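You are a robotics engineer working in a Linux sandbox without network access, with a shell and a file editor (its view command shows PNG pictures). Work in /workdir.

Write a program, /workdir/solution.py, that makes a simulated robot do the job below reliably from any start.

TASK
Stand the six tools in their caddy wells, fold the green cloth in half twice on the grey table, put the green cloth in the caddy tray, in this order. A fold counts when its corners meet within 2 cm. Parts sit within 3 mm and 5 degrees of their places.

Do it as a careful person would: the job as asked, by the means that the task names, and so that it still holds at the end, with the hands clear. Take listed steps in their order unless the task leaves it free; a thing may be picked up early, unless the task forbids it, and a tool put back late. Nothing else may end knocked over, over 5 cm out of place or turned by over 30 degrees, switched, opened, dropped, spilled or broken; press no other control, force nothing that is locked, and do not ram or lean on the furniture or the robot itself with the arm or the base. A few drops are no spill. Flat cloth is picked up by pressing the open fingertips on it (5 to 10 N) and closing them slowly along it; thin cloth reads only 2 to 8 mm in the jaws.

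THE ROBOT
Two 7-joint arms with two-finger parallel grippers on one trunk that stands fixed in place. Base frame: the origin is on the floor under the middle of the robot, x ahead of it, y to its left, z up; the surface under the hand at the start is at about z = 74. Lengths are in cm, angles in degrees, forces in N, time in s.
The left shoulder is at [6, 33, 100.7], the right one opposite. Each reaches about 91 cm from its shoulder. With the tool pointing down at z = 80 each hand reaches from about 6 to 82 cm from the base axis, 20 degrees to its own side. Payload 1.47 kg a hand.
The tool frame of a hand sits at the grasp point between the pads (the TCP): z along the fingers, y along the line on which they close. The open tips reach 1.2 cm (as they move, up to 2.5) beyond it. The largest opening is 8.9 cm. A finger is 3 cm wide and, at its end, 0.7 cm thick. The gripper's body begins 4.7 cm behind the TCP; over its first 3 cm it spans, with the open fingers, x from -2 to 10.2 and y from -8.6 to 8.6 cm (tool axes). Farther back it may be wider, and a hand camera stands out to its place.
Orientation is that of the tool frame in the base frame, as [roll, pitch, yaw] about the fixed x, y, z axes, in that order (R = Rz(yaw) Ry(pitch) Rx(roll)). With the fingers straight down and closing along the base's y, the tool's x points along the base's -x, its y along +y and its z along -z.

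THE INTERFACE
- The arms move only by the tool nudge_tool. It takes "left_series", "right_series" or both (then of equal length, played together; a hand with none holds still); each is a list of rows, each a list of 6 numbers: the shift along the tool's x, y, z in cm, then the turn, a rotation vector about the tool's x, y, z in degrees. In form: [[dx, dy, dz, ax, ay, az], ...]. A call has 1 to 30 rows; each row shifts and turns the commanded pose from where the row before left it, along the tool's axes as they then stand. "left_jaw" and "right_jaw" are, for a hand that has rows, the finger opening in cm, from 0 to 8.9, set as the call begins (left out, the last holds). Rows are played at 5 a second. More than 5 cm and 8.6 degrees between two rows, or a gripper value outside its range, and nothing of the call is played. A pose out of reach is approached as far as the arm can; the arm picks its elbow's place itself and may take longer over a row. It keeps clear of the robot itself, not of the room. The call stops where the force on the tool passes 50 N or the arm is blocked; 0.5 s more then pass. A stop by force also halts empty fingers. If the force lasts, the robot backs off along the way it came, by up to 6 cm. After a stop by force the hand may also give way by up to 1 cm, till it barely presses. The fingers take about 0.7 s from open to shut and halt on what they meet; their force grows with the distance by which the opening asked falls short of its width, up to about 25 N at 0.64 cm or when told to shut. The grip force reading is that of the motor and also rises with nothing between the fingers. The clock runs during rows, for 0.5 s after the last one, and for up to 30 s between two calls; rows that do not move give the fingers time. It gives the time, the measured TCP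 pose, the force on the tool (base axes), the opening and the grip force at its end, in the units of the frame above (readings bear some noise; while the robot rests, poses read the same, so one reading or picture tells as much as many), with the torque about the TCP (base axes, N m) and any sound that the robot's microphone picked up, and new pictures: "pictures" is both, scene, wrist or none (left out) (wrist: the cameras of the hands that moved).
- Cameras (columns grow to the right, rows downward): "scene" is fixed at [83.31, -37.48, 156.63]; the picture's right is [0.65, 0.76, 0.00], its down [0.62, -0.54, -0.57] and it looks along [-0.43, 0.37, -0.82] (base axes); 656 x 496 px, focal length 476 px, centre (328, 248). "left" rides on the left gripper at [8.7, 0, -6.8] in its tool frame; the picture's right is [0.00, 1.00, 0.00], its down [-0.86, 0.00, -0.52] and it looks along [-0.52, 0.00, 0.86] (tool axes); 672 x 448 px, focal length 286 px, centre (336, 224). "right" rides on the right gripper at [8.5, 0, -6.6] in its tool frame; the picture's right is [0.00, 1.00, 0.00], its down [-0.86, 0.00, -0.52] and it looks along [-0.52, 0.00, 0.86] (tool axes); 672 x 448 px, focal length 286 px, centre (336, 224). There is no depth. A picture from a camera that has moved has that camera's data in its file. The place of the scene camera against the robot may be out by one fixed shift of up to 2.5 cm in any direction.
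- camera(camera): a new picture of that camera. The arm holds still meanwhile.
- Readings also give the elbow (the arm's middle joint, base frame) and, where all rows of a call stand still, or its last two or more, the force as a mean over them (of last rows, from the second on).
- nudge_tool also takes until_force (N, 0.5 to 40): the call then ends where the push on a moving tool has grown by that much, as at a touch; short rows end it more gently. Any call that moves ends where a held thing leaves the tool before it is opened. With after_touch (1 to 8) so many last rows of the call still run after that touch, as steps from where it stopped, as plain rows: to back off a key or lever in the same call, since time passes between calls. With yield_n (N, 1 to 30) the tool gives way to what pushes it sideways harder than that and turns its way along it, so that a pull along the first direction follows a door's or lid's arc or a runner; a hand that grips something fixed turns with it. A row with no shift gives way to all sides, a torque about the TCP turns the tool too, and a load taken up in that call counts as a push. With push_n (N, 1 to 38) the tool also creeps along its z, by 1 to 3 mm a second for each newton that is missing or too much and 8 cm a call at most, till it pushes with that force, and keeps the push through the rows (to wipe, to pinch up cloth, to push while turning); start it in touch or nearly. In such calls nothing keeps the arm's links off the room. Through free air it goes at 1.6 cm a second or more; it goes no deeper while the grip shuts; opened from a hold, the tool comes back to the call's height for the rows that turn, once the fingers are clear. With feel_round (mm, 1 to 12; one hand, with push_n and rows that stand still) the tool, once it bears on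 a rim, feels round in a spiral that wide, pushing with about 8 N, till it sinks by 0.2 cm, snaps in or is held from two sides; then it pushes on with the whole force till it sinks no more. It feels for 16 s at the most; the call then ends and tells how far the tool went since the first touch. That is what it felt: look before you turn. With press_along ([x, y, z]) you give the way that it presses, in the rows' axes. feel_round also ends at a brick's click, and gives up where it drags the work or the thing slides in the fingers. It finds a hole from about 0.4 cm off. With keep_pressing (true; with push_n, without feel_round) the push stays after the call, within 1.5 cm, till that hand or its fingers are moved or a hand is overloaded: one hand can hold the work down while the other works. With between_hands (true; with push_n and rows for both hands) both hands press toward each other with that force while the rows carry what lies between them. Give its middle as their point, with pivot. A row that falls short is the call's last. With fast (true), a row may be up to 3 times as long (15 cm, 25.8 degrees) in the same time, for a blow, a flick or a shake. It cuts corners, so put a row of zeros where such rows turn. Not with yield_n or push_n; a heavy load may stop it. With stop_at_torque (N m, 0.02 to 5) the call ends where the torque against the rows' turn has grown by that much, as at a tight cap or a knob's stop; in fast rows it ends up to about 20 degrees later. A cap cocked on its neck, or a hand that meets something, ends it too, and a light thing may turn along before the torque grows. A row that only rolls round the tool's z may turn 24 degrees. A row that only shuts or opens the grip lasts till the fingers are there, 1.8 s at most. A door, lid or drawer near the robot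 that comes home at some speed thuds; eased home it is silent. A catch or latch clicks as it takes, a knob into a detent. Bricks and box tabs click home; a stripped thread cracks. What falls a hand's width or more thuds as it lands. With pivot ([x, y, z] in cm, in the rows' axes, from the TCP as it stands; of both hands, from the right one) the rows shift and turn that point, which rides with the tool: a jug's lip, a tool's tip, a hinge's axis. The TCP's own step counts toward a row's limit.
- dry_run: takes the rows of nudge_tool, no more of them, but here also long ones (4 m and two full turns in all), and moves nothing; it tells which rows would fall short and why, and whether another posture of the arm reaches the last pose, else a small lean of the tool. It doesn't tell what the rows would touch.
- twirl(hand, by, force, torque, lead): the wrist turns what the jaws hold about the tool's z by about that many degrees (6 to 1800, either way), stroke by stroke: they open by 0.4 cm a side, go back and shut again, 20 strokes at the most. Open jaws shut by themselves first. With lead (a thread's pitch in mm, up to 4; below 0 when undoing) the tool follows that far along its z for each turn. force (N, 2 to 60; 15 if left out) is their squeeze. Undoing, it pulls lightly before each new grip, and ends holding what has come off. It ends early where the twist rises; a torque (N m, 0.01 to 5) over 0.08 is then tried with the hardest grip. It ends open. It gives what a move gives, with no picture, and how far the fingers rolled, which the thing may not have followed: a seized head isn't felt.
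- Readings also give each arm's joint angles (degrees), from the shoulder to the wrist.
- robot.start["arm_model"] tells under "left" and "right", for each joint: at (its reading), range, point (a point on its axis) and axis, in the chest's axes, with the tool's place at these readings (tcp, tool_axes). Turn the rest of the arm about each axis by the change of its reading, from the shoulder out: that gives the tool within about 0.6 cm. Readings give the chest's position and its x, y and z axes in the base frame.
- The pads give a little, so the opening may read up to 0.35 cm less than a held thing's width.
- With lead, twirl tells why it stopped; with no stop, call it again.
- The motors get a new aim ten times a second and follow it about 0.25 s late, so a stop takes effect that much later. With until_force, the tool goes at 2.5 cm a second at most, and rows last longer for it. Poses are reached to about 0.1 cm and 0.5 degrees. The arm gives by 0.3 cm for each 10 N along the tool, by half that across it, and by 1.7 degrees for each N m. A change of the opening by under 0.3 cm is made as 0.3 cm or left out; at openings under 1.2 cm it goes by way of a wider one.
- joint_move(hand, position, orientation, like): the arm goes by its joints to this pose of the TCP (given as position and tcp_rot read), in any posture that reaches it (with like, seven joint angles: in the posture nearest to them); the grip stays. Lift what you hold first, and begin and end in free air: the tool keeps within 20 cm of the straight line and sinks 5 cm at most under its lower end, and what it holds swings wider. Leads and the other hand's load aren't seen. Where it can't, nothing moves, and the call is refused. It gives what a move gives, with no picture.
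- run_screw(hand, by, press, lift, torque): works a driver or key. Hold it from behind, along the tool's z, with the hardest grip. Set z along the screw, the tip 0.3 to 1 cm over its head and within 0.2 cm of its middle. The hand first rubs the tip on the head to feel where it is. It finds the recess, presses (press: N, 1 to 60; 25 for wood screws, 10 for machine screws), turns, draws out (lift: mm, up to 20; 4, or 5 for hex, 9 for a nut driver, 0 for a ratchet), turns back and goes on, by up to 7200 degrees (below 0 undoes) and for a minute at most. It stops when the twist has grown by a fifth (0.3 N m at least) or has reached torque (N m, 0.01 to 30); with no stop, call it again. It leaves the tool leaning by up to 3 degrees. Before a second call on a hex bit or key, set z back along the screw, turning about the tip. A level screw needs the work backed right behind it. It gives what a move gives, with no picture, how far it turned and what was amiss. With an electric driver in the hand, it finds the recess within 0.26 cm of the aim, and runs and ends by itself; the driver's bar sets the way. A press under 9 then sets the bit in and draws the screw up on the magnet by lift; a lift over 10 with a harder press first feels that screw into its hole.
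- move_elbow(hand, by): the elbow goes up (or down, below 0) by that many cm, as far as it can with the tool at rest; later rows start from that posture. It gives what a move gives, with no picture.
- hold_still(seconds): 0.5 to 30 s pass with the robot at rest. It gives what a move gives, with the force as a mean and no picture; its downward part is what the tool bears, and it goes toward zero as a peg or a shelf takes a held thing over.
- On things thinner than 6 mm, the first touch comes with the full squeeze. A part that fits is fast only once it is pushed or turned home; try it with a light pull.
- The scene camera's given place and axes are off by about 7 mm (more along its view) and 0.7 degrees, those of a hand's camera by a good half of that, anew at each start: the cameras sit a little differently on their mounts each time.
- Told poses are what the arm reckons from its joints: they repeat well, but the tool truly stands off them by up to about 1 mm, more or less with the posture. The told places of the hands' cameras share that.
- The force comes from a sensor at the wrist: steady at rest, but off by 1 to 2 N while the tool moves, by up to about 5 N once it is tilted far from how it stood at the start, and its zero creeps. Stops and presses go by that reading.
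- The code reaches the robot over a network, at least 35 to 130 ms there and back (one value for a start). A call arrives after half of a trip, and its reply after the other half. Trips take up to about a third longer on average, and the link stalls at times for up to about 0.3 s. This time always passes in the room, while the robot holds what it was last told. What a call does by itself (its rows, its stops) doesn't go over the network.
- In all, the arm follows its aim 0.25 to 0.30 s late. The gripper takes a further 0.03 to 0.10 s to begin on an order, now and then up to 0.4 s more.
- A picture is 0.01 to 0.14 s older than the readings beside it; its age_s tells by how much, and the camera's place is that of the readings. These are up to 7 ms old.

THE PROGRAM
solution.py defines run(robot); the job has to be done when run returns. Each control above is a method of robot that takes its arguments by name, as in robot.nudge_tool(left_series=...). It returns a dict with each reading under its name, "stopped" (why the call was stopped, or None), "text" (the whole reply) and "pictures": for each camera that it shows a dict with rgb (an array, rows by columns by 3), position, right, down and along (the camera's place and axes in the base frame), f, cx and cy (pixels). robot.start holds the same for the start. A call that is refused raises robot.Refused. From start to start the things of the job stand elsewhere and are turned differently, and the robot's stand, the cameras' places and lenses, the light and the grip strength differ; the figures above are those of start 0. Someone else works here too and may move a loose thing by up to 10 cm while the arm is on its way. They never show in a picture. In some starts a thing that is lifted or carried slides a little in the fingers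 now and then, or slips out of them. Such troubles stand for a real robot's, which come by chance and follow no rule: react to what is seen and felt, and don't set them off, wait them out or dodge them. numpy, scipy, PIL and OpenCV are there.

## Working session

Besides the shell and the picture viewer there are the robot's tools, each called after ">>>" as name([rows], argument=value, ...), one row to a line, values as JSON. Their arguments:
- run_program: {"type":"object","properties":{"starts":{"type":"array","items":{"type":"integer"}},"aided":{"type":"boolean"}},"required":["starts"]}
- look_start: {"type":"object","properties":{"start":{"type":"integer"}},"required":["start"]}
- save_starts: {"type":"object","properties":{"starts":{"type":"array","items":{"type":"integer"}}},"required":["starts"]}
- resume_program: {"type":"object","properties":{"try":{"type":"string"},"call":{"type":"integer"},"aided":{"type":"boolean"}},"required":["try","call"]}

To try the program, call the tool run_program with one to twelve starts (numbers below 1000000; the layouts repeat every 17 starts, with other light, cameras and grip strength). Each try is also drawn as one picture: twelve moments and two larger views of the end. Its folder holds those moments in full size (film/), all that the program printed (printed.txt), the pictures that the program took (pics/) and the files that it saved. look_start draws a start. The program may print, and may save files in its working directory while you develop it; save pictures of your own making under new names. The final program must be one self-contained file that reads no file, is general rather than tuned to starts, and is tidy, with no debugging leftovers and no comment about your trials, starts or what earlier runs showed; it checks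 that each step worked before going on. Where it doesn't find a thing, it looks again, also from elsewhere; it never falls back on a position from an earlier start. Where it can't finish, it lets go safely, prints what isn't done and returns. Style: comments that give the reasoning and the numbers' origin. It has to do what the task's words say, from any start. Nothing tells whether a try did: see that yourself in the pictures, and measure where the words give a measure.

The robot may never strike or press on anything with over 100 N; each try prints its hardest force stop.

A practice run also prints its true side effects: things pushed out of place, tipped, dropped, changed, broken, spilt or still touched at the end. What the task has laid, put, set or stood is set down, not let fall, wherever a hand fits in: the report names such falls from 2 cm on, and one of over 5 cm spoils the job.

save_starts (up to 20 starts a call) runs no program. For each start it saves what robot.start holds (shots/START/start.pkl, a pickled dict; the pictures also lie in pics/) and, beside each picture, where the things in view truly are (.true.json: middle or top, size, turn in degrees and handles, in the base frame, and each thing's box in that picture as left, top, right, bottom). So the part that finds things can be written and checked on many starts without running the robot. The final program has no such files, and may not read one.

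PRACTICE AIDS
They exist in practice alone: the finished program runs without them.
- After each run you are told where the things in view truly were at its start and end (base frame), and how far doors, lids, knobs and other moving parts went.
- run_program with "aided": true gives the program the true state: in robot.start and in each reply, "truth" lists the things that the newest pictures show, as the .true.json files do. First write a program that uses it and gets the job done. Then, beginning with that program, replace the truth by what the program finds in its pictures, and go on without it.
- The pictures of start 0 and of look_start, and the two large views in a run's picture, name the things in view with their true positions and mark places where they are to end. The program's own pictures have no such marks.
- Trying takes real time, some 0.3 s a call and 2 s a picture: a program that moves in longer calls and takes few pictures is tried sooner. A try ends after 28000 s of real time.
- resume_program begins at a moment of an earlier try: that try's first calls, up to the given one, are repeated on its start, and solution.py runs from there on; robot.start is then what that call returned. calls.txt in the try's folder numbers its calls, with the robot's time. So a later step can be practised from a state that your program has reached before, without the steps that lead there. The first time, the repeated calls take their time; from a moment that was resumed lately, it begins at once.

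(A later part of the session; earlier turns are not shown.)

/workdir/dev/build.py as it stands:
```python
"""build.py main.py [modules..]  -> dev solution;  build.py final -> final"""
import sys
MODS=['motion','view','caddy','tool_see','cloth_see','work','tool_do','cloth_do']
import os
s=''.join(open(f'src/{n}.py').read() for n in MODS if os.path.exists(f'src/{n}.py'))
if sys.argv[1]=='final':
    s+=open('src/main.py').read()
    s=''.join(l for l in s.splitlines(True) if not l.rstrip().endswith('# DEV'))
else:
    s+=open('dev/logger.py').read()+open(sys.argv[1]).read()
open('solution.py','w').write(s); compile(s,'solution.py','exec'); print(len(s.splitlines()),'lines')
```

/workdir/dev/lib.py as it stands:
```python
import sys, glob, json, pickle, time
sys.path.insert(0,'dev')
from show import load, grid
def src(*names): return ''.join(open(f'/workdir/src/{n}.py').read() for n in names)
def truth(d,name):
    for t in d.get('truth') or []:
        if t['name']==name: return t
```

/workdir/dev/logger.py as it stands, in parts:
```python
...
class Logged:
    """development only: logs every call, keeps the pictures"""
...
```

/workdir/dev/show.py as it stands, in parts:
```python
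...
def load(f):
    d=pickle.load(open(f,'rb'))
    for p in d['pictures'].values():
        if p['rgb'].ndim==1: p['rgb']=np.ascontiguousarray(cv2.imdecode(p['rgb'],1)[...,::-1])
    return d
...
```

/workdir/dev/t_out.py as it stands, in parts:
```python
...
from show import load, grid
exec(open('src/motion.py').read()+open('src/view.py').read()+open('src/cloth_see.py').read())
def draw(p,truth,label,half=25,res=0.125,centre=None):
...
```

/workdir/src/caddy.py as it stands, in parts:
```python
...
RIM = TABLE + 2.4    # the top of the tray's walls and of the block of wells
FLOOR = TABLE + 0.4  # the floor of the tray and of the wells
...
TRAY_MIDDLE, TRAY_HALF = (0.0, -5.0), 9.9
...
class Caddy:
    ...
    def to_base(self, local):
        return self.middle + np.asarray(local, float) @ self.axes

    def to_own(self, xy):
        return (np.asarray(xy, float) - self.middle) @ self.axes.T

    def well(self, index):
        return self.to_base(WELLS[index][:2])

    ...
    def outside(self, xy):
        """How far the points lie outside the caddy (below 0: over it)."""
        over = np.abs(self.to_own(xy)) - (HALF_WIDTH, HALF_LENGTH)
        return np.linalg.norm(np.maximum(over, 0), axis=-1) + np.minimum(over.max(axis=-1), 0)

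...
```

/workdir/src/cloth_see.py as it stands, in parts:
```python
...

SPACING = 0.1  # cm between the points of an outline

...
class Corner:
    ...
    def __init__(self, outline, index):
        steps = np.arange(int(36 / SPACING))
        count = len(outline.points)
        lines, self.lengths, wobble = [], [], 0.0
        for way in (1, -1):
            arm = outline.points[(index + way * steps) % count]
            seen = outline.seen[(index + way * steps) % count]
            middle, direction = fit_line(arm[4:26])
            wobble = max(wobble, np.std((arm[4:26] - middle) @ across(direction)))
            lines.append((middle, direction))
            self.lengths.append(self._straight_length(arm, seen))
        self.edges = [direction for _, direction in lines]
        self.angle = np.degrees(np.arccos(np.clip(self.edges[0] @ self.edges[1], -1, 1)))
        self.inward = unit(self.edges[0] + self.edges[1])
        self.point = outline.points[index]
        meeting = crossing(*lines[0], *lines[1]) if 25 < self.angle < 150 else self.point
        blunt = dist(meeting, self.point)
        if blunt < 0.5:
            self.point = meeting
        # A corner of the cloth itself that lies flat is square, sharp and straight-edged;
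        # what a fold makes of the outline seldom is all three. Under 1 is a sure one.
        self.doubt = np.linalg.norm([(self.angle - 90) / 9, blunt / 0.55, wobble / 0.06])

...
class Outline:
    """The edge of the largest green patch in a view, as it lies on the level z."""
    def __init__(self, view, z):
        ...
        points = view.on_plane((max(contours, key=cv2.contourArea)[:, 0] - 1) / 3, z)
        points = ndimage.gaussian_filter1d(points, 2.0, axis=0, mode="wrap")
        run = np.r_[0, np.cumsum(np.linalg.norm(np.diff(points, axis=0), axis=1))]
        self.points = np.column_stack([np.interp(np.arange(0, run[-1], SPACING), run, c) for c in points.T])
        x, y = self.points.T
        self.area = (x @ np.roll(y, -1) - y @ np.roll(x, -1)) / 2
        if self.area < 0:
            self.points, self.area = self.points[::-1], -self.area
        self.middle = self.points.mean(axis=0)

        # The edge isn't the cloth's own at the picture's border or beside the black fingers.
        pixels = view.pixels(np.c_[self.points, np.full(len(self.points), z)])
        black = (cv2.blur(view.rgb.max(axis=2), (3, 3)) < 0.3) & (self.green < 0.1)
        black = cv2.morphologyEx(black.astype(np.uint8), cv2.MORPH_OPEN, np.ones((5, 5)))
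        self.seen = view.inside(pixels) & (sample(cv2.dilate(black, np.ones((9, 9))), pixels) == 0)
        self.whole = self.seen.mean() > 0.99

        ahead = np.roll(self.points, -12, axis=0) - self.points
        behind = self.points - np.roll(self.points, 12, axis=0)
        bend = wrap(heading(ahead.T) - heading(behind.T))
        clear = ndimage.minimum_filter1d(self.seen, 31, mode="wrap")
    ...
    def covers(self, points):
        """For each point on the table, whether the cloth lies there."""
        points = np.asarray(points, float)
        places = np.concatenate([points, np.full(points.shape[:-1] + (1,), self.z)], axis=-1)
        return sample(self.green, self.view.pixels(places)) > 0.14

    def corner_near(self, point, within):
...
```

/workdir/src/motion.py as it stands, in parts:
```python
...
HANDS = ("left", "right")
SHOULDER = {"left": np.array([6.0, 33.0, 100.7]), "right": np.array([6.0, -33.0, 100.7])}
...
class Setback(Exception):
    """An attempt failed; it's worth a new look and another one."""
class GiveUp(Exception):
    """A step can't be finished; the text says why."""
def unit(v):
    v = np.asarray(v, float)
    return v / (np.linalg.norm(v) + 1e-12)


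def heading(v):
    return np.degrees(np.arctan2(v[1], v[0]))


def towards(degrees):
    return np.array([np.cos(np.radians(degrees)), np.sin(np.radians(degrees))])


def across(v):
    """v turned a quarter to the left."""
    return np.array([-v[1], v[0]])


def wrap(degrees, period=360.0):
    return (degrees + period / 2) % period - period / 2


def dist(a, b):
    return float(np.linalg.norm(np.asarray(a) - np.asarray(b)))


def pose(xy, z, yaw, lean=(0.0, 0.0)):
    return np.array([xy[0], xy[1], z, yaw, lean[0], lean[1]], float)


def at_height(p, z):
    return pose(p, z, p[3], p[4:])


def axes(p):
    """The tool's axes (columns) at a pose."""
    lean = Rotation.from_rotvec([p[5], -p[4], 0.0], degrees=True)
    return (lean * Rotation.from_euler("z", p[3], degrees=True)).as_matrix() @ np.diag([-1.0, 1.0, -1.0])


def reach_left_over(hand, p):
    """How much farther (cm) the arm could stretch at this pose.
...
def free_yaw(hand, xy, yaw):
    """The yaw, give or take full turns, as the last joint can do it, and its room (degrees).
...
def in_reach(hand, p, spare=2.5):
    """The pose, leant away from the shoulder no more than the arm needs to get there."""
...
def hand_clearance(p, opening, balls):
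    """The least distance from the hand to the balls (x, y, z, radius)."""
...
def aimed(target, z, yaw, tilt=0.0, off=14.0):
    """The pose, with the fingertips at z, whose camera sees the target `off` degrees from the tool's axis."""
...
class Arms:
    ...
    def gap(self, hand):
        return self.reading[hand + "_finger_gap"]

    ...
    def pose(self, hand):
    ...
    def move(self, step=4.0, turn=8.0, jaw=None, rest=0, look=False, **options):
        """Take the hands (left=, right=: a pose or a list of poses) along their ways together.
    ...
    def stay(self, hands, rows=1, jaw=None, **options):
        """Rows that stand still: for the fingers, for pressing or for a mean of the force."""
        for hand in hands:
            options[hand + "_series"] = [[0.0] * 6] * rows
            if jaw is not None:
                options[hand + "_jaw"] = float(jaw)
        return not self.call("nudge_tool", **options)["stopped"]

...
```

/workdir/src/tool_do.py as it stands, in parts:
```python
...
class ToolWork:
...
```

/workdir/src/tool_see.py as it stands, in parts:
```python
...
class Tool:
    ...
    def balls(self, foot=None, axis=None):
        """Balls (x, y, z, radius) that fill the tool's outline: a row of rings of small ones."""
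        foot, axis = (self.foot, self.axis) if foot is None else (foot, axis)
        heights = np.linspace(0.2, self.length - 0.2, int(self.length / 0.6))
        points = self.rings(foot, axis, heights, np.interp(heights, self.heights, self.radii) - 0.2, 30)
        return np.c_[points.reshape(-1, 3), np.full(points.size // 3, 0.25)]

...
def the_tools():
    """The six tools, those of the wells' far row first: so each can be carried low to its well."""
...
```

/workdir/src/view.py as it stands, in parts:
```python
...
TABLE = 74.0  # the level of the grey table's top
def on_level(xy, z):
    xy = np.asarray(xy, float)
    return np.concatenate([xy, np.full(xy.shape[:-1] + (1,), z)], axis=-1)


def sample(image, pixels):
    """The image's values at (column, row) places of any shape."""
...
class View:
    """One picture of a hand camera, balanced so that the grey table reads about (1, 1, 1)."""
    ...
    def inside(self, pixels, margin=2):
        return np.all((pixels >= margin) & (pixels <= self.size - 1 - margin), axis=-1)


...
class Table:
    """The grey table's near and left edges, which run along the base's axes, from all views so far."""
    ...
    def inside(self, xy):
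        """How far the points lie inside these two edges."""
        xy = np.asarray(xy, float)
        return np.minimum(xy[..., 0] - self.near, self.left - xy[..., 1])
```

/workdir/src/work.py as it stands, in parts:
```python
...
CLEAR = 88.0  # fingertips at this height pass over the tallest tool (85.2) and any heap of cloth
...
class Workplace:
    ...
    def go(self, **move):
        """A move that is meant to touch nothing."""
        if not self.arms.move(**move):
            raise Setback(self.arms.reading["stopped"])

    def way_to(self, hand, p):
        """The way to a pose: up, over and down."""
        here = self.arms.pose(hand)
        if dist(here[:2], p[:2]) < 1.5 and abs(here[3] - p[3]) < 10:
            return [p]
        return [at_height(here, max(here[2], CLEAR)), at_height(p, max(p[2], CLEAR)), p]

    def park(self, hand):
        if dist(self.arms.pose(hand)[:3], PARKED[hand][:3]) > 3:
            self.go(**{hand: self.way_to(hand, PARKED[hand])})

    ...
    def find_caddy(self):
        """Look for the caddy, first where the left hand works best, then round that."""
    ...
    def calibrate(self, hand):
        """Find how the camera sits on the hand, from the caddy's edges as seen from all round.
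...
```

View /workdir/viz/a.png

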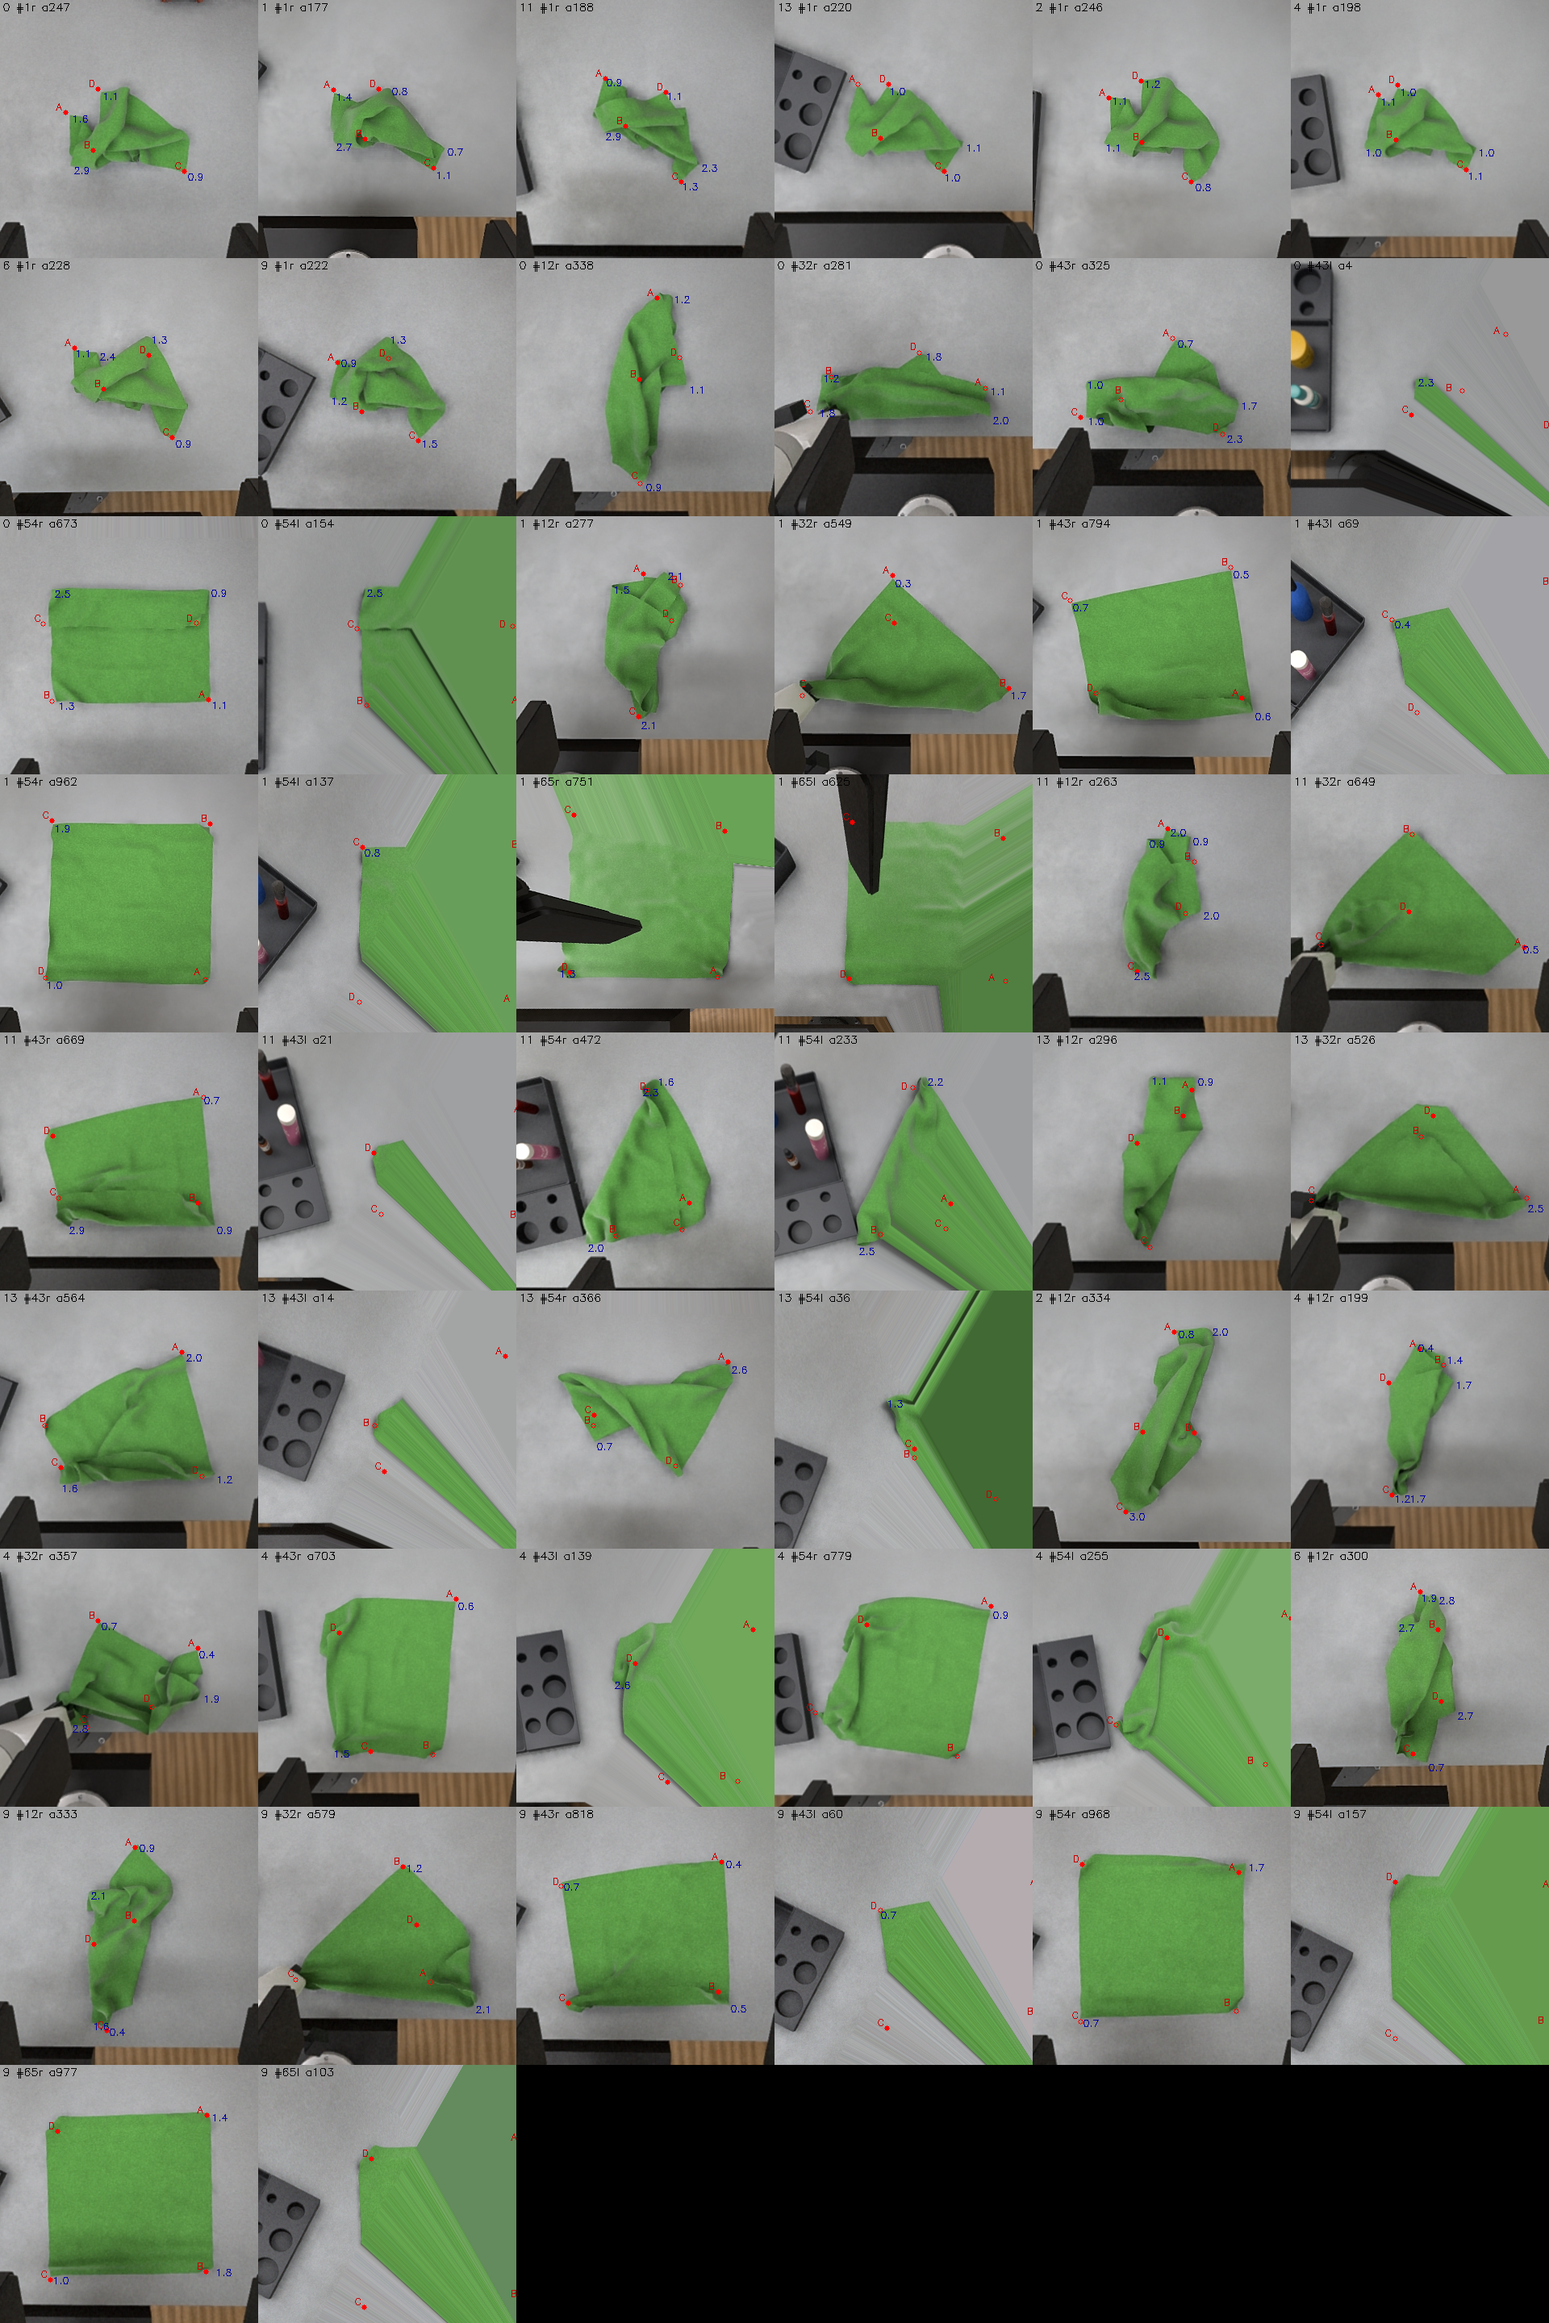

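```bash
cd /workdir; python3 - <<'EOF'
s=open('src/cloth_see.py').read()
s=s.replace('''        pixels = view.pixels(np.c_[self.points, np.full(len(self.points), z)])
''','''        pixels = view.pixels(on_level(self.points, z))
''')
s=s.replace('''        self.middle = self.points.mean(axis=0)
''','''        self.middle = (self.points.min(axis=0) + self.points.max(axis=0)) / 2
''')
s=s.replace('''        points = np.asarray(points, float)
        places = np.concatenate([points, np.full(points.shape[:-1] + (1,), self.z)], axis=-1)
        return sample(self.green, self.view.pixels(places)) > 0.14
''','''        return sample(self.green, self.view.pixels(on_level(points, self.z))) > 0.14
''')
s+='''
    def bulge(self, a, b):
        """How far the edge between two corners strays from the straight line, the shorter way round."""
        steps = np.arange(len(self.points))
        first, last = sorted((a.index, b.index))
        between = (steps >= first) & (steps <= last)
        points = self.points[between if between.mean() < 0.5 else ~between]
        return np.abs((points - a.point) @ across(unit(b.point - a.point))).max(initial=0.0)

    def along(self, corner, way, length):
        """The point of the edge that lies `length` from the corner, one way round or the other."""
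        points = self.points[(corner.index + way * np.arange(int(1.5 * length / SPACING))) % len(self.points)]
        return points[np.argmin(np.abs(np.linalg.norm(points - corner.point, axis=1) - length))]

    def box(self, way):
        """The rectangle that fits the edge best with sides about along `way`: middle, way, length, width, misfit."""
        best = None
        for angle in heading(way) + np.arange(-20, 20.1, 0.5):
            frame = np.array([towards(angle), towards(angle + 90)])
            local = self.points @ frame.T
            low, high = np.percentile(local, (7, 93), axis=0)
            over = np.maximum(low - local, local - high)
            off = np.abs(over.max(axis=1))
            if best is None or off.mean() < best[0]:
                best = off.mean(), (low + high) / 2 @ frame, frame[0], *(high - low), off.max()
        return best[1:]
'''
s=s.replace("        self.point = outline.points[index]\n","        self.index, self.point = index, outline.points[index]\n")
s=s.replace('SPACING = 0.1  #','CLOTH = 31.2   # the side of the square cloth, measured lying flat\nSPACING = 0.1  #')
open('src/cloth_see.py','w').write(s)
EOF
cat > src/cloth_do.py <<'EOF'


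# ---------------------------------------------------------------------------
# Spreading the cloth, folding it and putting it in the tray
#
# Cloth that hangs and is then laid down with a drag lies flat, and its own
# corners trail. So the heap is lifted by two tips and laid, then by the corners
# that trailed, till it's open. It's folded in the same way: lifted by its
# middle line, the halves hang together and their corners trail together.
# ---------------------------------------------------------------------------

AHEAD = np.array([1.0, 0.0])
RIGHT = np.array([0.0, -1.0])
LAY_YAWS = {"left": (10, 170), "right": (-320, -160)}  # the cameras keep off the caddy and off each other
STAND_BY = pose((34, 14), 102, 90)


class ClothWork:
    def __init__(self, place):
        self.place, self.arms = place, place.arms
        self.chance = np.random.default_rng(0)
        self.held = set()
        self.laid_at = None  # the x at which the hands last let the spread cloth go
        corners = place.caddy.corners()
        rim = np.vstack([np.linspace(a, b, 20) for a, b in zip(corners, np.roll(corners, 1, axis=0))])
        self.balls = np.vstack([np.c_[on_level(rim, RIM - 0.5), np.full(len(rim), 0.5)]]
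                               + [tool.balls() for tool in place.tools if tool.foot is not None])

        # The cloth is laid to the right of a line that passes the caddy. The left hand goes
        # along that line, leaning over the caddy where its arm is too short.
        self.start = max(place.table.near + 4, 26)
        self.line = min(corners[:, 1].min() - 5, -14)
        while min(hand_clearance(in_reach("left", pose((x, self.line), TABLE + 1, yaw)), 3, self.balls)
                  for x in self.start + np.arange(0, 36, 2) for yaw in (10, 90, 170)) < 1.5:
            self.line -= 0.5
        self.where = np.array([45.0, self.line - 14])
        log('work area', self.start, self.line)  # DEV

    # Looking

    def outline(self, hand, z=TABLE + 0.1):
        return Outline(self.place.view(hand), z)

    def look(self, z=112.0, level=TABLE + 0.1):
        """The cloth's outline from above, by the right hand's camera; whole, if that can be had."""
        place = self.place
        if "left" not in self.held and dist(self.arms.pose("left")[:2], STAND_BY[:2]) > 3:
            place.go(left=place.way_to("left", STAND_BY))
        elsewhere = [(45, self.line - 20), place.caddy.middle, (62, self.line - 20), (42, self.line - 45)]
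        for attempt in range(6):
            view = place.look("right", aimed(on_level(self.where, TABLE), z, -180, tilt=18, off=17))
            outline = Outline(view, level)
            if outline.area > 40:
                self.where = outline.middle
                if outline.whole or self.held or attempt >= 2:
                    return outline
                z = min(z + 6, 118)
            elif elsewhere:
                self.where, z = elsewhere.pop(0), 114
        raise GiveUp("I can't find the cloth")

    # Taking hold and letting go

    def pinch_pose(self, hand, point, closing, opening, partner=None, level=TABLE):
        """The best pose for a pinch at the point that closes along the heading: its merit, and the pose.

        Out of easy reach the hand leans, but only about the closing line, so that
        both fingers bear on the cloth; they do so with their inner corners then.
        """
        side = towards(closing + 90)
        side *= np.sign(side @ (point - SHOULDER[hand][:2]))
        options = []
        for turn in (90, -90):
            yaw, room = free_yaw(hand, point, closing + turn)
            for lean in range(0, 26, 2):
                p = pose(point + 1.3 * min(lean / 6, 1) * side, level, yaw, lean * side)
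                if reach_left_over(hand, p) > 1:
                    break
            merit = -0.08 * lean - 0.15 * max(40 - room, 0) - 0.004 * abs(yaw - np.clip(yaw, *LAY_YAWS[hand]))
            merit -= 10 * max(0.8 - hand_clearance(p, opening, self.balls), 0) + 5 * max(1 - reach_left_over(hand, p), 0)
            if partner is not None:
                merit -= 0.4 * max(19 - dist(point - 8 * towards(yaw), partner), 0)
            options.append((merit, p))
        return max(options, key=lambda option: option[0])

    def corner_pose(self, hand, corner, partner=None):
        """A pinch just inside a corner, best closing along the line that halves it."""
        point = corner.point + 2.2 * corner.inward
        options = []
        for turn in (0, 25, -25, 50, -50, 90):
            merit, p = self.pinch_pose(hand, point, heading(corner.inward) + turn, 3.5, partner)
            options.append((merit - abs(turn) / 100, p))
        merit, p = max(options, key=lambda option: option[0])
        return merit - 5 * max(2 - self.place.table.inside(point), 0), p

    def pinch(self, poses, opening, before):
        """Pinch the cloth at the poses (by hand), if it still lies as the outline `before` shows it."""
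        place, arms = self.place, self.arms
        place.go(**{hand: [in_reach(hand, p, 1) for p in place.way_to(hand, at_height(poses[hand], TABLE + 11))]
                    for hand in poses}, jaw=opening, rest=1, look=True)
        for hand, p in poses.items():
            now = self.outline(hand)
            spots = p[:2] + np.array(list(itertools.product(np.arange(-4, 4.1, 0.5), repeat=2)))
            pixels = now.view.pixels(on_level(spots, TABLE))
            spots = spots[now.view.inside(pixels) & (sample(now.view.clear, pixels) > 0.5)]
            log('  same', hand, np.mean(now.covers(spots) == before.covers(spots)))  # DEV
            if np.mean(now.covers(spots) == before.covers(spots)) < 0.7:
                raise Setback("the cloth isn't where it was")
        for force in (6, 9):
            place.go(**{hand: at_height(p, p[2] + 2.5) for hand, p in poses.items()}, jaw=opening, step=1.5, until_force=4)
            if any(dist(arms.pose(hand)[:2], p[:2]) > 0.6 for hand, p in poses.items()):
                raise Setback("a hand doesn't get to the cloth")
            arms.move(**{hand: at_height(p, p[2] - 0.5) for hand, p in poses.items()}, step=0.45, until_force=3)
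            arms.stay(poses, 2, push_n=force)
            arms.stay(poses, 1, jaw=0, push_n=force)
            self.held |= set(poses)
            arms.move(**{hand: at_height(arms.pose(hand), p[2] + 1.5) for hand, p in poses.items()}, step=1)
            # One layer reads 0.14 cm or more, empty fingers 0.
            poses = {hand: p for hand, p in poses.items() if arms.gap(hand) < 0.07}
            self.held -= set(poses)
            if not poses:
                return
        raise Setback("the fingers missed the cloth")

    def release(self, hands, way=np.zeros(2), opening=3.0):
        """Open, draw the fingers off the cloth along `way`, and rise."""
        hands = [hand for hand in hands if hand in self.held]
        if hands:
            self.arms.stay(hands, jaw=opening)
            self.held -= set(hands)
            poses = {hand: self.arms.pose(hand) for hand in hands}
            self.place.go(**{hand: [in_reach(hand, pose(p[:2] + share * way, p[2] + rise, p[3], p[4:]), 1)
                                    for share, rise in ((1, 0.2), (1.5, 4))] for hand, p in poses.items()}, step=1.5)

    def put_down(self):
        """After a setback: set down what is still held, so that it doesn't fall, and let go."""
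        arms = self.arms
        self.held = {hand for hand in self.held if arms.gap(hand) > 0.07}
        ways = {}
        for hand in self.held:
            p = arms.pose(hand)
            if p[2] > TABLE + 4:
                xy = (self.start + 14, min(p[1], self.line - 3 - 15 * (hand == "right")))
                high = TABLE + 44 if self.place.caddy.outside(p[:2]) < 4 else p[2]
                ways[hand] = [in_reach(hand, pose(*way, p[3])) for way in ((p, high), (xy, high), (xy, TABLE + 2))]
        if ways:
            arms.move(**ways, step=3)
        self.release(HANDS)

    # Spreading

    def carry(self, **move):
        """A move with the cloth in the fingers."""
        self.place.go(**move)
        if any(self.arms.gap(hand) < 0.07 for hand in self.held):
            raise Setback("the cloth slipped out")

    def lift_side_by_side(self, x, z, spare):
        """Bring the hands up onto the line across at x, `spare` closer together; returns their yaws."""
        left, right = self.arms.pose("left"), self.arms.pose("right")
        apart, turn = dist(left[:2], right[:2]), wrap(-90 - heading(right[:2] - left[:2]))
        yaws = [np.clip(p[3] + turn, *LAY_YAWS[hand]) for hand, p in zip(HANDS, (left, right))]
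        ways = {"left": [], "right": []}
        for share, rise in ((0, 0.3), (0.25, 0.7), (0.5, 1), (0.75, 1), (1, 1)):
            xy = left[:2] + share * ((x, self.line) - left[:2])
            reach = max(apart - spare, min(apart, 20)) * towards(-90 - (1 - share) * turn)
            for hand, p, yaw, point in zip(HANDS, (left, right), yaws, (xy, xy + reach)):
                ways[hand].append(in_reach(hand, pose(point, p[2] + rise * (z - p[2]), p[3] + share * (yaw - p[3]))))
        self.carry(**ways, step=3, rest=1)
        return yaws

    def stretch_and_lay(self):
        """Hang the cloth taut between the hands and lay it away from the robot; returns the hands' distance."""
        arms = self.arms
        yaws = self.lift_side_by_side(self.start + 2, TABLE + 35, spare=2)
        wide = arms.pose("right")
        wide[1] = self.line - 44
        arms.move(right=wide, step=0.5, until_force=2)
        apart = dist(arms.pose("left")[:3], arms.pose("right")[:3]) - 0.5
        log('STRETCH', apart, arms.gap('left'), arms.gap('right'))  # DEV
        # Held along a side (29 cm apart) it hangs 30 cm deep, held across (41 cm) 22 cm.
        hang = np.interp(apart, (31, 40), (30, 23))
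        way = [(0, hang + 2), (3, hang - 1), (hang / 2 + 4, hang / 2 - 1), (hang + 3, 1.2)]
        self.carry(**{hand: [in_reach(hand, pose((self.start + on, y), TABLE + z, yaw)) for on, z in way]
                      for hand, y, yaw in zip(HANDS, (self.line, self.line - apart), yaws)}, step=2.5)
        self.laid_at = self.start + hang + 3
        self.where = np.array([self.start + 3 + hang / 2, self.line - apart / 2])
        return apart

    def suspicion(self, corner):
        """How unlikely the tip is a corner of the cloth itself: where it was held, it's rumpled or folded."""
        return min(corner.doubt, 3) + (self.laid_at is not None and corner.point[0] > self.laid_at - 6)

    def best_pair(self, outline, luck):
        """The poses at the two tips that promise most; with `luck`, lesser ones get their turn too."""
        options = []
        for a, b in itertools.permutations(outline.corners, 2):
            apart = dist(a.point, b.point)
            if apart > 19 and -140 < heading(b.point - a.point) < 20:
                (left_merit, left), (right_merit, right) = self.corner_pose("left", a, b.point), self.corner_pose("right", b, a.point)
                if min(left_merit, right_merit) > -3:
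                    whole_side = np.exp(-((apart - CLOTH) / 2) ** 2 - (outline.bulge(a, b) / 2) ** 2)
                    merit = left_merit + right_merit - self.suspicion(a) - self.suspicion(b) + 3 * whole_side
                    merit += 0.15 * min(apart, CLOTH) + luck * self.chance.normal()
                    log('  pair', a.point, b.point, np.array([apart, left_merit, right_merit, a.doubt, b.doubt, whole_side, merit]))  # DEV
                    options.append((merit, {"left": left, "right": right}))
        return max(options, key=lambda option: option[0], default=(0, None))[1]

    def lay_by_pair(self, poses, outline):
        self.pinch(poses, 3.5, outline)
        if self.stretch_and_lay() > 34:
            # Held across, it lies as a triangle, whose apex is a neighbour of the left hand's corner.
            self.release(["right"])
            outline, left = self.look(), self.arms.pose("left")[:2]
            log('== triangle', self.arms.robot.n)  # DEV
            tips = [c for c in outline.corners if dist(c.point, left) > 20 and c.point[0] < self.laid_at - 10]
            if tips:
                apex = min(tips, key=lambda c: min(c.doubt, 3) + 0.2 * c.point[0])
                merit, p = self.corner_pose("right", apex, left)
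                if merit > -3:
                    self.pinch({"right": p}, 3.5, outline)
                    self.stretch_and_lay()
        self.release(HANDS, AHEAD)

    def fetch(self, outline):
        """With the right hand alone, lift the cloth and lay it out to the right from where the left can reach."""
        level = TABLE if self.place.caddy.outside(outline.middle) > 0 else FLOOR
        points = [point for point in outline.points[::15] + 2.2 * np.array([unit(outline.middle - p) for p in outline.points[::15]])
                  if self.place.table.inside(point) > 2 and outline.covers(point)]
        options = [self.pinch_pose("right", point, heading(outline.middle - point), 3.5, level=level) for point in points]
        merit, p = max(options, key=lambda option: option[0] + self.chance.normal(), default=(-9, None))
        if merit < -3:
            raise GiveUp("I can't get at the cloth")
        self.pinch({"right": p}, 3.5, outline)
        start, yaw = np.array([self.start + 10, self.line - 4]), np.clip(p[3], *LAY_YAWS["right"])
        self.carry(right=[in_reach("right", at_height(p, TABLE + 46)), pose(start, TABLE + 46, yaw)], step=3, rest=2)
        self.carry(right=[pose(start, TABLE + 36, yaw), pose(start + 36 * RIGHT, TABLE + 1.5, yaw)], step=3)
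        self.where, self.laid_at = start + 18 * RIGHT, None
        self.release(["right"], RIGHT)

    def middle_line(self, outline):
        """The middles of the left and right sides if the cloth lies open, reckoned from its two near corners."""
        for a, b in itertools.permutations(outline.corners, 2):
            if (outline.area > 0.9 * CLOTH ** 2 and abs(wrap(heading(b.point - a.point) + 90)) < 30
                    and max(a.point[0], b.point[0]) < outline.middle[0] and max(a.doubt, b.doubt) < 1.6
                    and abs(dist(a.point, b.point) - CLOTH) < 1.0 and outline.bulge(a, b) < 1.2):
                ends = outline.along(a, -1, CLOTH / 2), outline.along(b, 1, CLOTH / 2)
                log('  middle line', a.point, b.point, *ends, dist(*ends))  # DEV
                if abs(dist(*ends) - CLOTH) < 1.2:
                    return ends
        return None

    def spread(self):
        """Lay the cloth out till it lies open; returns its outline and its middle line."""
        best, luck = 0.0, 0.0
        for _ in range(24):
            try:
                outline = self.look()
                log('== spread', round(outline.area), self.arms.robot.n)  # DEV
                ends = self.middle_line(outline)
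                if ends is not None and self.pinch_pose("left", ends[0], heading(ends[1] - ends[0]) + 90, 3)[0] > -3:
                    return outline, ends
                # Lays that open it no further may keep the same fold in it, so then the choice is varied.
                best, luck = (outline.area, 0.0) if outline.area > best + 30 else (best, luck + 0.4)
                poses = self.best_pair(outline, luck) if self.place.caddy.outside(outline.points).min() > 0 else None
                if poses is None or luck > 2:
                    best = 0.0
                    self.fetch(outline)
                else:
                    self.lay_by_pair(poses, outline)
            except Setback as setback:
                log('SETBACK', setback)  # DEV
                print('setback', str(setback)[-40:], self.arms.robot.n)  # DEV
                self.put_down()
        raise GiveUp("the cloth won't lie open")

    # Folding

    def lay_fold(self, ends, way, yaws):
        """Lay the hanging halves along `way`, so that the hands end at `ends`, and let go.

        They hang 14.5 cm; an 8 cm drag draws both straight, and the lean tips the fold over forward.
        """
        path = ((-22.5, 17.5, 0), (-20.5, 14.5, 0), (-13.5, 11.5, 0), (-2, 1.8, 20), (0, 0.8, 20))
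        ways = {hand: [in_reach(hand, pose(xy + on * way, TABLE + z, yaws[hand], -lean * way)) for on, z, lean in path]
                for hand, xy in ends.items()}
        self.carry(**{hand: poses[0] for hand, poses in ways.items()}, step=3, rest=2)
        self.carry(**{hand: poses[1:] for hand, poses in ways.items()}, step=2)
        self.release(HANDS, 2.5 * way, opening=1.5)
        self.where, self.laid_at = np.mean(list(ends.values()), axis=0) - 7 * way, None

    def fold_once(self, outline, ends):
        """Both hands lift the middle line by its ends."""
        line = unit(ends[1] - ends[0])
        self.pinch({hand: self.pinch_pose(hand, end + 1.3 * inward, heading(line) + 90, 3, other)[1]
                    for hand, end, other, inward in zip(HANDS, ends, ends[::-1], (line, -line))}, 3, outline)
        apart = dist(self.arms.pose("left")[:2], self.arms.pose("right")[:2]) - 0.2
        x = self.start + 9
        yaws = self.lift_side_by_side(x + 22.5, TABLE + 17.5, spare=0.2)
        self.lay_fold({"left": np.array([x, self.line]), "right": np.array([x, self.line - apart])}, -AHEAD, dict(zip(HANDS, yaws)))

    def fold_again(self, outline, middle, way):
        """The doubled cloth is stiff enough to hang square from one pinch in its middle."""
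        p = self.pinch_pose("right", middle, heading(way), 3)[1]
        self.pinch({"right": p}, 3, outline)
        self.carry(right=at_height(p, TABLE + 17.5), step=2)
        self.lay_fold({"right": middle + 13 * way}, way, {"right": p[3]})

    def put_in_tray(self, outline, edge, way):
        """Lift the folded cloth by the middle of its last fold, which faces `way`, and lay it in the tray."""
        place, caddy = self.place, self.place.caddy
        tray = caddy.to_base(TRAY_MIDDLE)
        grip = self.pinch_pose("right", edge - 1.2 * way, heading(way), 4)[1]
        # It's drawn in over a wall, which turns its lower edge back as the table would.
        path = ((-12.5, 19), (-12.5, 15.6), (-6, 13.5), (4.5, 2.6), (6.6, 1.1))
        options = []
        for drawn, turn in itertools.product(caddy.yaw + np.array([0, 90, 180]), (90, -90)):
            yaw, room = free_yaw("right", tray, drawn + turn)
            poses = [in_reach("right", pose(tray + on * towards(drawn), FLOOR + z, yaw)) for on, z in path]
            clearance = min(hand_clearance(p, 2.5, self.balls) for p in poses)
            merit = 3 * min(clearance, 1) + 0.05 * min(room, 60) - 0.1 * max(np.linalg.norm(p[4:]) for p in poses)
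            options.append((merit - 0.003 * abs(yaw - grip[3]), poses))
        poses = max(options, key=lambda option: option[0])[1]
        place.park("left")
        self.pinch({"right": grip}, 4, outline)
        high = CLEAR + CLOTH / 2
        self.carry(right=[at_height(grip, high), in_reach("right", at_height(poses[0], high)), poses[0]], step=2.5, turn=5, rest=2, look=True)
        self.carry(right=poses[1:], step=1.5, look=True)
        self.release(["right"], opening=2.5)
        self.where = tray

    def run(self):
        outline, ends = self.spread()
        self.fold_once(outline, ends)
        outline = self.look(z=104)
        middle, way, length, width, misfit = outline.box(RIGHT)
        log('== fold1', np.array([length, width, misfit, outline.area]), self.arms.robot.n)  # DEV
        self.fold_again(outline, middle, way)
        outline = self.look(z=98, level=TABLE + 0.3)
        middle, way, length, width, misfit = outline.box(way)
        log('== fold2', np.array([length, width, misfit, outline.area]), self.arms.robot.n)  # DEV
        self.put_in_tray(outline, middle + way * length / 2, way)
        outline = Outline(self.place.look("right", aimed(on_level(self.where, FLOOR), 100, self.arms.pose("right")[3], 10, 17)), FLOOR + 0.3)
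        middle, way, length, width, misfit = outline.box(self.place.caddy.axes[0])
        log('== tray', self.place.caddy.to_own(middle), np.array([length, width, misfit, outline.area]), self.arms.robot.n)  # DEV
EOF
cat > dev/m_all.py <<'EOF'

def run(robot):
    place = Workplace(Logged(robot))
    place.find_caddy()
    for hand in ("right", "left"):
        place.calibrate(hand)
    ToolWork(place).run()
    log('TOOLS DONE')
    try:
        ClothWork(place).run()
    except (Setback, GiveUp) as e:
        print('END', e)
EOF
python3 dev/build.py dev/m_all.py
cat > dev/t_plan.py <<'EOF'
from lib import *
exec(src('motion','view','caddy','tool_see','cloth_see','work','tool_do','cloth_do'))
np.set_printoptions(precision=1,suppress=True,linewidth=200)
log=print
class P: pass
for r in sorted(glob.glob('runs/006_*')):
    d=load(f'{r}/r001.pkl'); T={t['name']:t for t in pickle.load(open(f'shots/{r[14:]}/start.pkl','rb')).get('truth',[])+d['truth']}
    t=T.get('cleaning caddy')
    if not t: continue
    p=P(); p.arms=None; p.caddy=Caddy(np.r_[t['centre'][:2],t['yaw']]); p.tools=the_tools(); p.table=Table(); p.table.near=T['grey table']['top'][0]-39.5; p.table.left=30
    for x in p.tools: x.foot=on_level(p.caddy.well(x.well),FLOOR)
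    print(r); t0=time.time(); c=ClothWork(p); o=Outline(View(d['pictures']['right']),74.1); print(c.best_pair(o,0),time.time()-t0)
    if r.endswith('t1') or r.endswith('t9'):
        o=Outline(View(load(f'{r}/r054.pkl')['pictures']['right']),74.1); print(c.middle_line(o),o.box(RIGHT))
EOF
python3 dev/t_plan.py
```

```text
1523 lines
runs/006_start0
work area 28.0 -14
  pair [ 61.  -20.3] [ 45.4 -36.8] [22.7 -1.3 -0.   1.1  0.9  0.   0.1]
  pair [ 56.4 -16.5] [ 45.4 -36.8] [23.1 -0.3 -0.   4.3  0.9  0.  -0.7]
  pair [ 56.6 -14.3] [ 45.4 -36.8] [25.1 -0.  -0.   1.6  0.9  0.   1.2]
  pair [ 46.7 -14.8] [ 45.4 -36.8] [22.1 -0.2 -0.   2.9  0.9  0.  -0.7]
{'left': array([ 54.9, -15.7,  74. , 128.6,   0. ,  -0. ]), 'right': array([  47.3,  -35.6,   74. , -237.6,    0. ,   -0. ])} 0.11569786071777344
runs/006_start1
work area 26 -22.136131334631813
  pair [ 42.3 -30. ] [ 27.  -49.3] [24.6 -0.5 -0.   1.4  1.1  0.   0.8]
  pair [ 42.3 -30. ] [ 31.5 -51.5] [24.  -0.7 -0.1  1.4  0.7  0.   0.8]
  pair [ 32.5 -30. ] [ 27.  -49.3] [20.1 -0.2 -0.   2.7  1.1  0.  -1. ]
  pair [ 32.5 -30. ] [ 31.5 -51.5] [21.5 -0.2 -0.1  2.7  0.7  0.  -0.4]
{'left': array([ 41. , -32.2,  74. , 118.9,   2.9,  -5.3]), 'right': array([  31. ,  -49.4,   74. , -344.9,    0. ,    0. ])} 0.10160541534423828
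None (array([ 43.5, -40.7]), array([-0., -1.]), np.float64(31.442395999177858), np.float64(30.96521179890207), np.float64(0.8846253445838244))
runs/006_start11
work area 26 -14
  pair [ 51.5 -17.1] [ 34.8 -35.5] [24.8 -0.  -0.   0.9  2.3  0.   0.5]
  pair [ 44.5 -15. ] [ 31.3 -31.8] [21.4 -0.1 -0.   4.2  1.3  0.  -1.1]
  pair [ 44.5 -15. ] [ 34.8 -35.5] [22.7 -0.1 -0.   4.2  2.3  0.  -2. ]
  pair [ 41.  -17.1] [ 34.8 -35.5] [19.5 -0.3 -0.2  2.9  2.3  0.  -2.8]
  pair [ 49.5 -21.3] [ 34.8 -35.5] [20.4 -0.2 -0.5  6.9  2.3  0.  -2.9]
{'left': array([ 49.5, -18.1,  74. , 115.4,   0. ,  -0. ]), 'right': array([  35.3,  -33.4,   74. , -191.5,    0. ,   -0. ])} 0.09668159484863281
runs/006_start13
work area 26 -18.474970405723777
  pair [ 32.6 -12.6] [ 25.9 -31.6] [20.2 -0.2 -0.   3.9  1.   0.  -1.2]
  pair [ 32.6 -12.6] [ 31.7 -35.7] [23.1 -0.  -0.   3.9  1.1  0.  -0.7]
  pair [ 29.2 -15.7] [ 31.7 -35.7] [20.2 -0.9 -0.   4.3  1.1  0.  -2. ]
  pair [ 42.6 -15.2] [ 25.9 -31.6] [23.5 -1.9 -0.   5.   1.   0.  -2.4]
  pair [ 42.6 -15.2] [ 31.7 -35.7] [23.2 -2.2 -0.2  5.   1.1  0.  -3.1]
{'left': array([ 32.8, -14.8,  74. ,   6. ,   0. ,   0. ]), 'right': array([  31.4,  -33.5,   74. , -172.8,    0. ,    0. ])} 0.0994875431060791
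runs/006_start2
work area 26 -14
  pair [ 51.3 -14. ] [ 34.6 -30.1] [23.2 -0.  -0.   1.1  0.8  0.   1.6]
  pair [ 42.3 -12.7] [ 34.6 -30.1] [19.1 -0.1 -0.   1.1  0.8  0.   0.9]
{'left': array([ 49.6, -15.4,  74. , 131.5,   0. ,  -0. ]), 'right': array([  36.8,  -30.5,   74. , -279.3,    0. ,    0. ])} 0.07650279998779297
runs/006_start4
work area 28.0 -26.122906601019988
  pair [ 52.4 -31.2] [ 40.8 -46.5] [19.2 -2.4 -0.2  1.   1.   0.  -1.7]
  pair [ 50.6 -27.5] [ 36.2 -44.4] [22.2 -1.2 -0.   1.1  1.1  0.  -0.2]
  pair [ 50.6 -27.5] [ 40.8 -46.5] [21.4 -1.3 -0.2  1.1  1.   0.  -0.5]
  pair [ 40.8 -24.6] [ 36.2 -44.4] [20.3 -0.1 -0.   1.   1.1  0.   0.8]
  pair [ 40.8 -24.6] [ 40.8 -46.5] [21.8 -0.1 -0.1  1.   1.   0.   1. ]
{'left': array([ 41.7, -26.6,  74. , 206. ,   0. ,   0. ]), 'right': array([  40.1,  -44.3,   74. , -163.1,    0. ,    0. ])} 0.16782116889953613
runs/006_start6
work area 28.0 -14
  pair [ 50.4 -24.6] [ 33.5 -39.3] [22.3 -0.2 -0.   2.4  0.9  0.  -0.2]
  pair [ 50.4 -24.6] [ 40.1 -42.1] [20.3 -0.2 -0.3  2.4  4.3  0.  -2.9]
  pair [ 51.  -19.9] [ 33.5 -39.3] [26.  -0.  -0.   1.1  0.9  0.   1.8]
  pair [ 51.  -19.9] [ 40.1 -42.1] [24.7 -0.  -0.   1.1  4.3  0.  -0.4]
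  pair [ 44.3 -19.7] [ 33.5 -39.3] [22.3 -0.1 -0.   6.2  0.9  0.  -0.7]
  pair [ 44.3 -19.7] [ 40.1 -42.1] [22.8 -0.  -0.   6.2  4.3  0.  -2.6]
  pair [ 43.1 -20.3] [ 33.5 -39.3] [21.3 -0.2 -0.   6.2  0.9  0.  -1. ]
  pair [ 43.1 -20.3] [ 40.1 -42.1] [22.1 -0.2 -0.   6.2  4.3  0.  -2.9]
  pair [ 33.5 -39.3] [ 53.7 -34.7] [20.7 -1.4 -0.2  0.9  1.3  0.  -0.8]
{'left': array([ 49.3, -21.4,  74. , 131.5,   0. ,  -0. ]), 'right': array([  35.6,  -38.6,   74. , -252.9,    0. ,   -0. ])} 0.13503170013427734
runs/006_start9
work area 26 -23.244655267436258
  pair [ 48.2 -22.6] [ 32.7 -38.2] [22.  -0.2 -0.   0.9  1.5  0.   0.7]
  pair [ 48.2 -22.6] [ 39.3 -43.5] [22.7 -0.2 -0.2  0.9  3.2  0.  -1. ]
  pair [ 41.  -20.7] [ 32.7 -38.2] [19.4 -0.2 -0.   1.2  1.5  0.   0. ]
  pair [ 41.  -20.7] [ 39.3 -43.5] [22.8 -0.2 -0.   1.2  3.2  0.  -1. ]
  pair [ 32.7 -38.2] [ 52.8 -32.1] [21.  -1.4 -0.2  1.5  1.3  0.  -1.3]
{'left': array([ 46.2, -23.5,  74. , 114.8,   0. ,  -0. ]), 'right': array([  34.9,  -38.4,   74. , -275.9,   -0. ,   -0. ])} 0.10337471961975098
None (array([ 44.9, -41.6]), array([ 0., -1.]), np.float64(31.910172232973846), np.float64(31.33433410771413), np.float64(2.175786440868613))
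```

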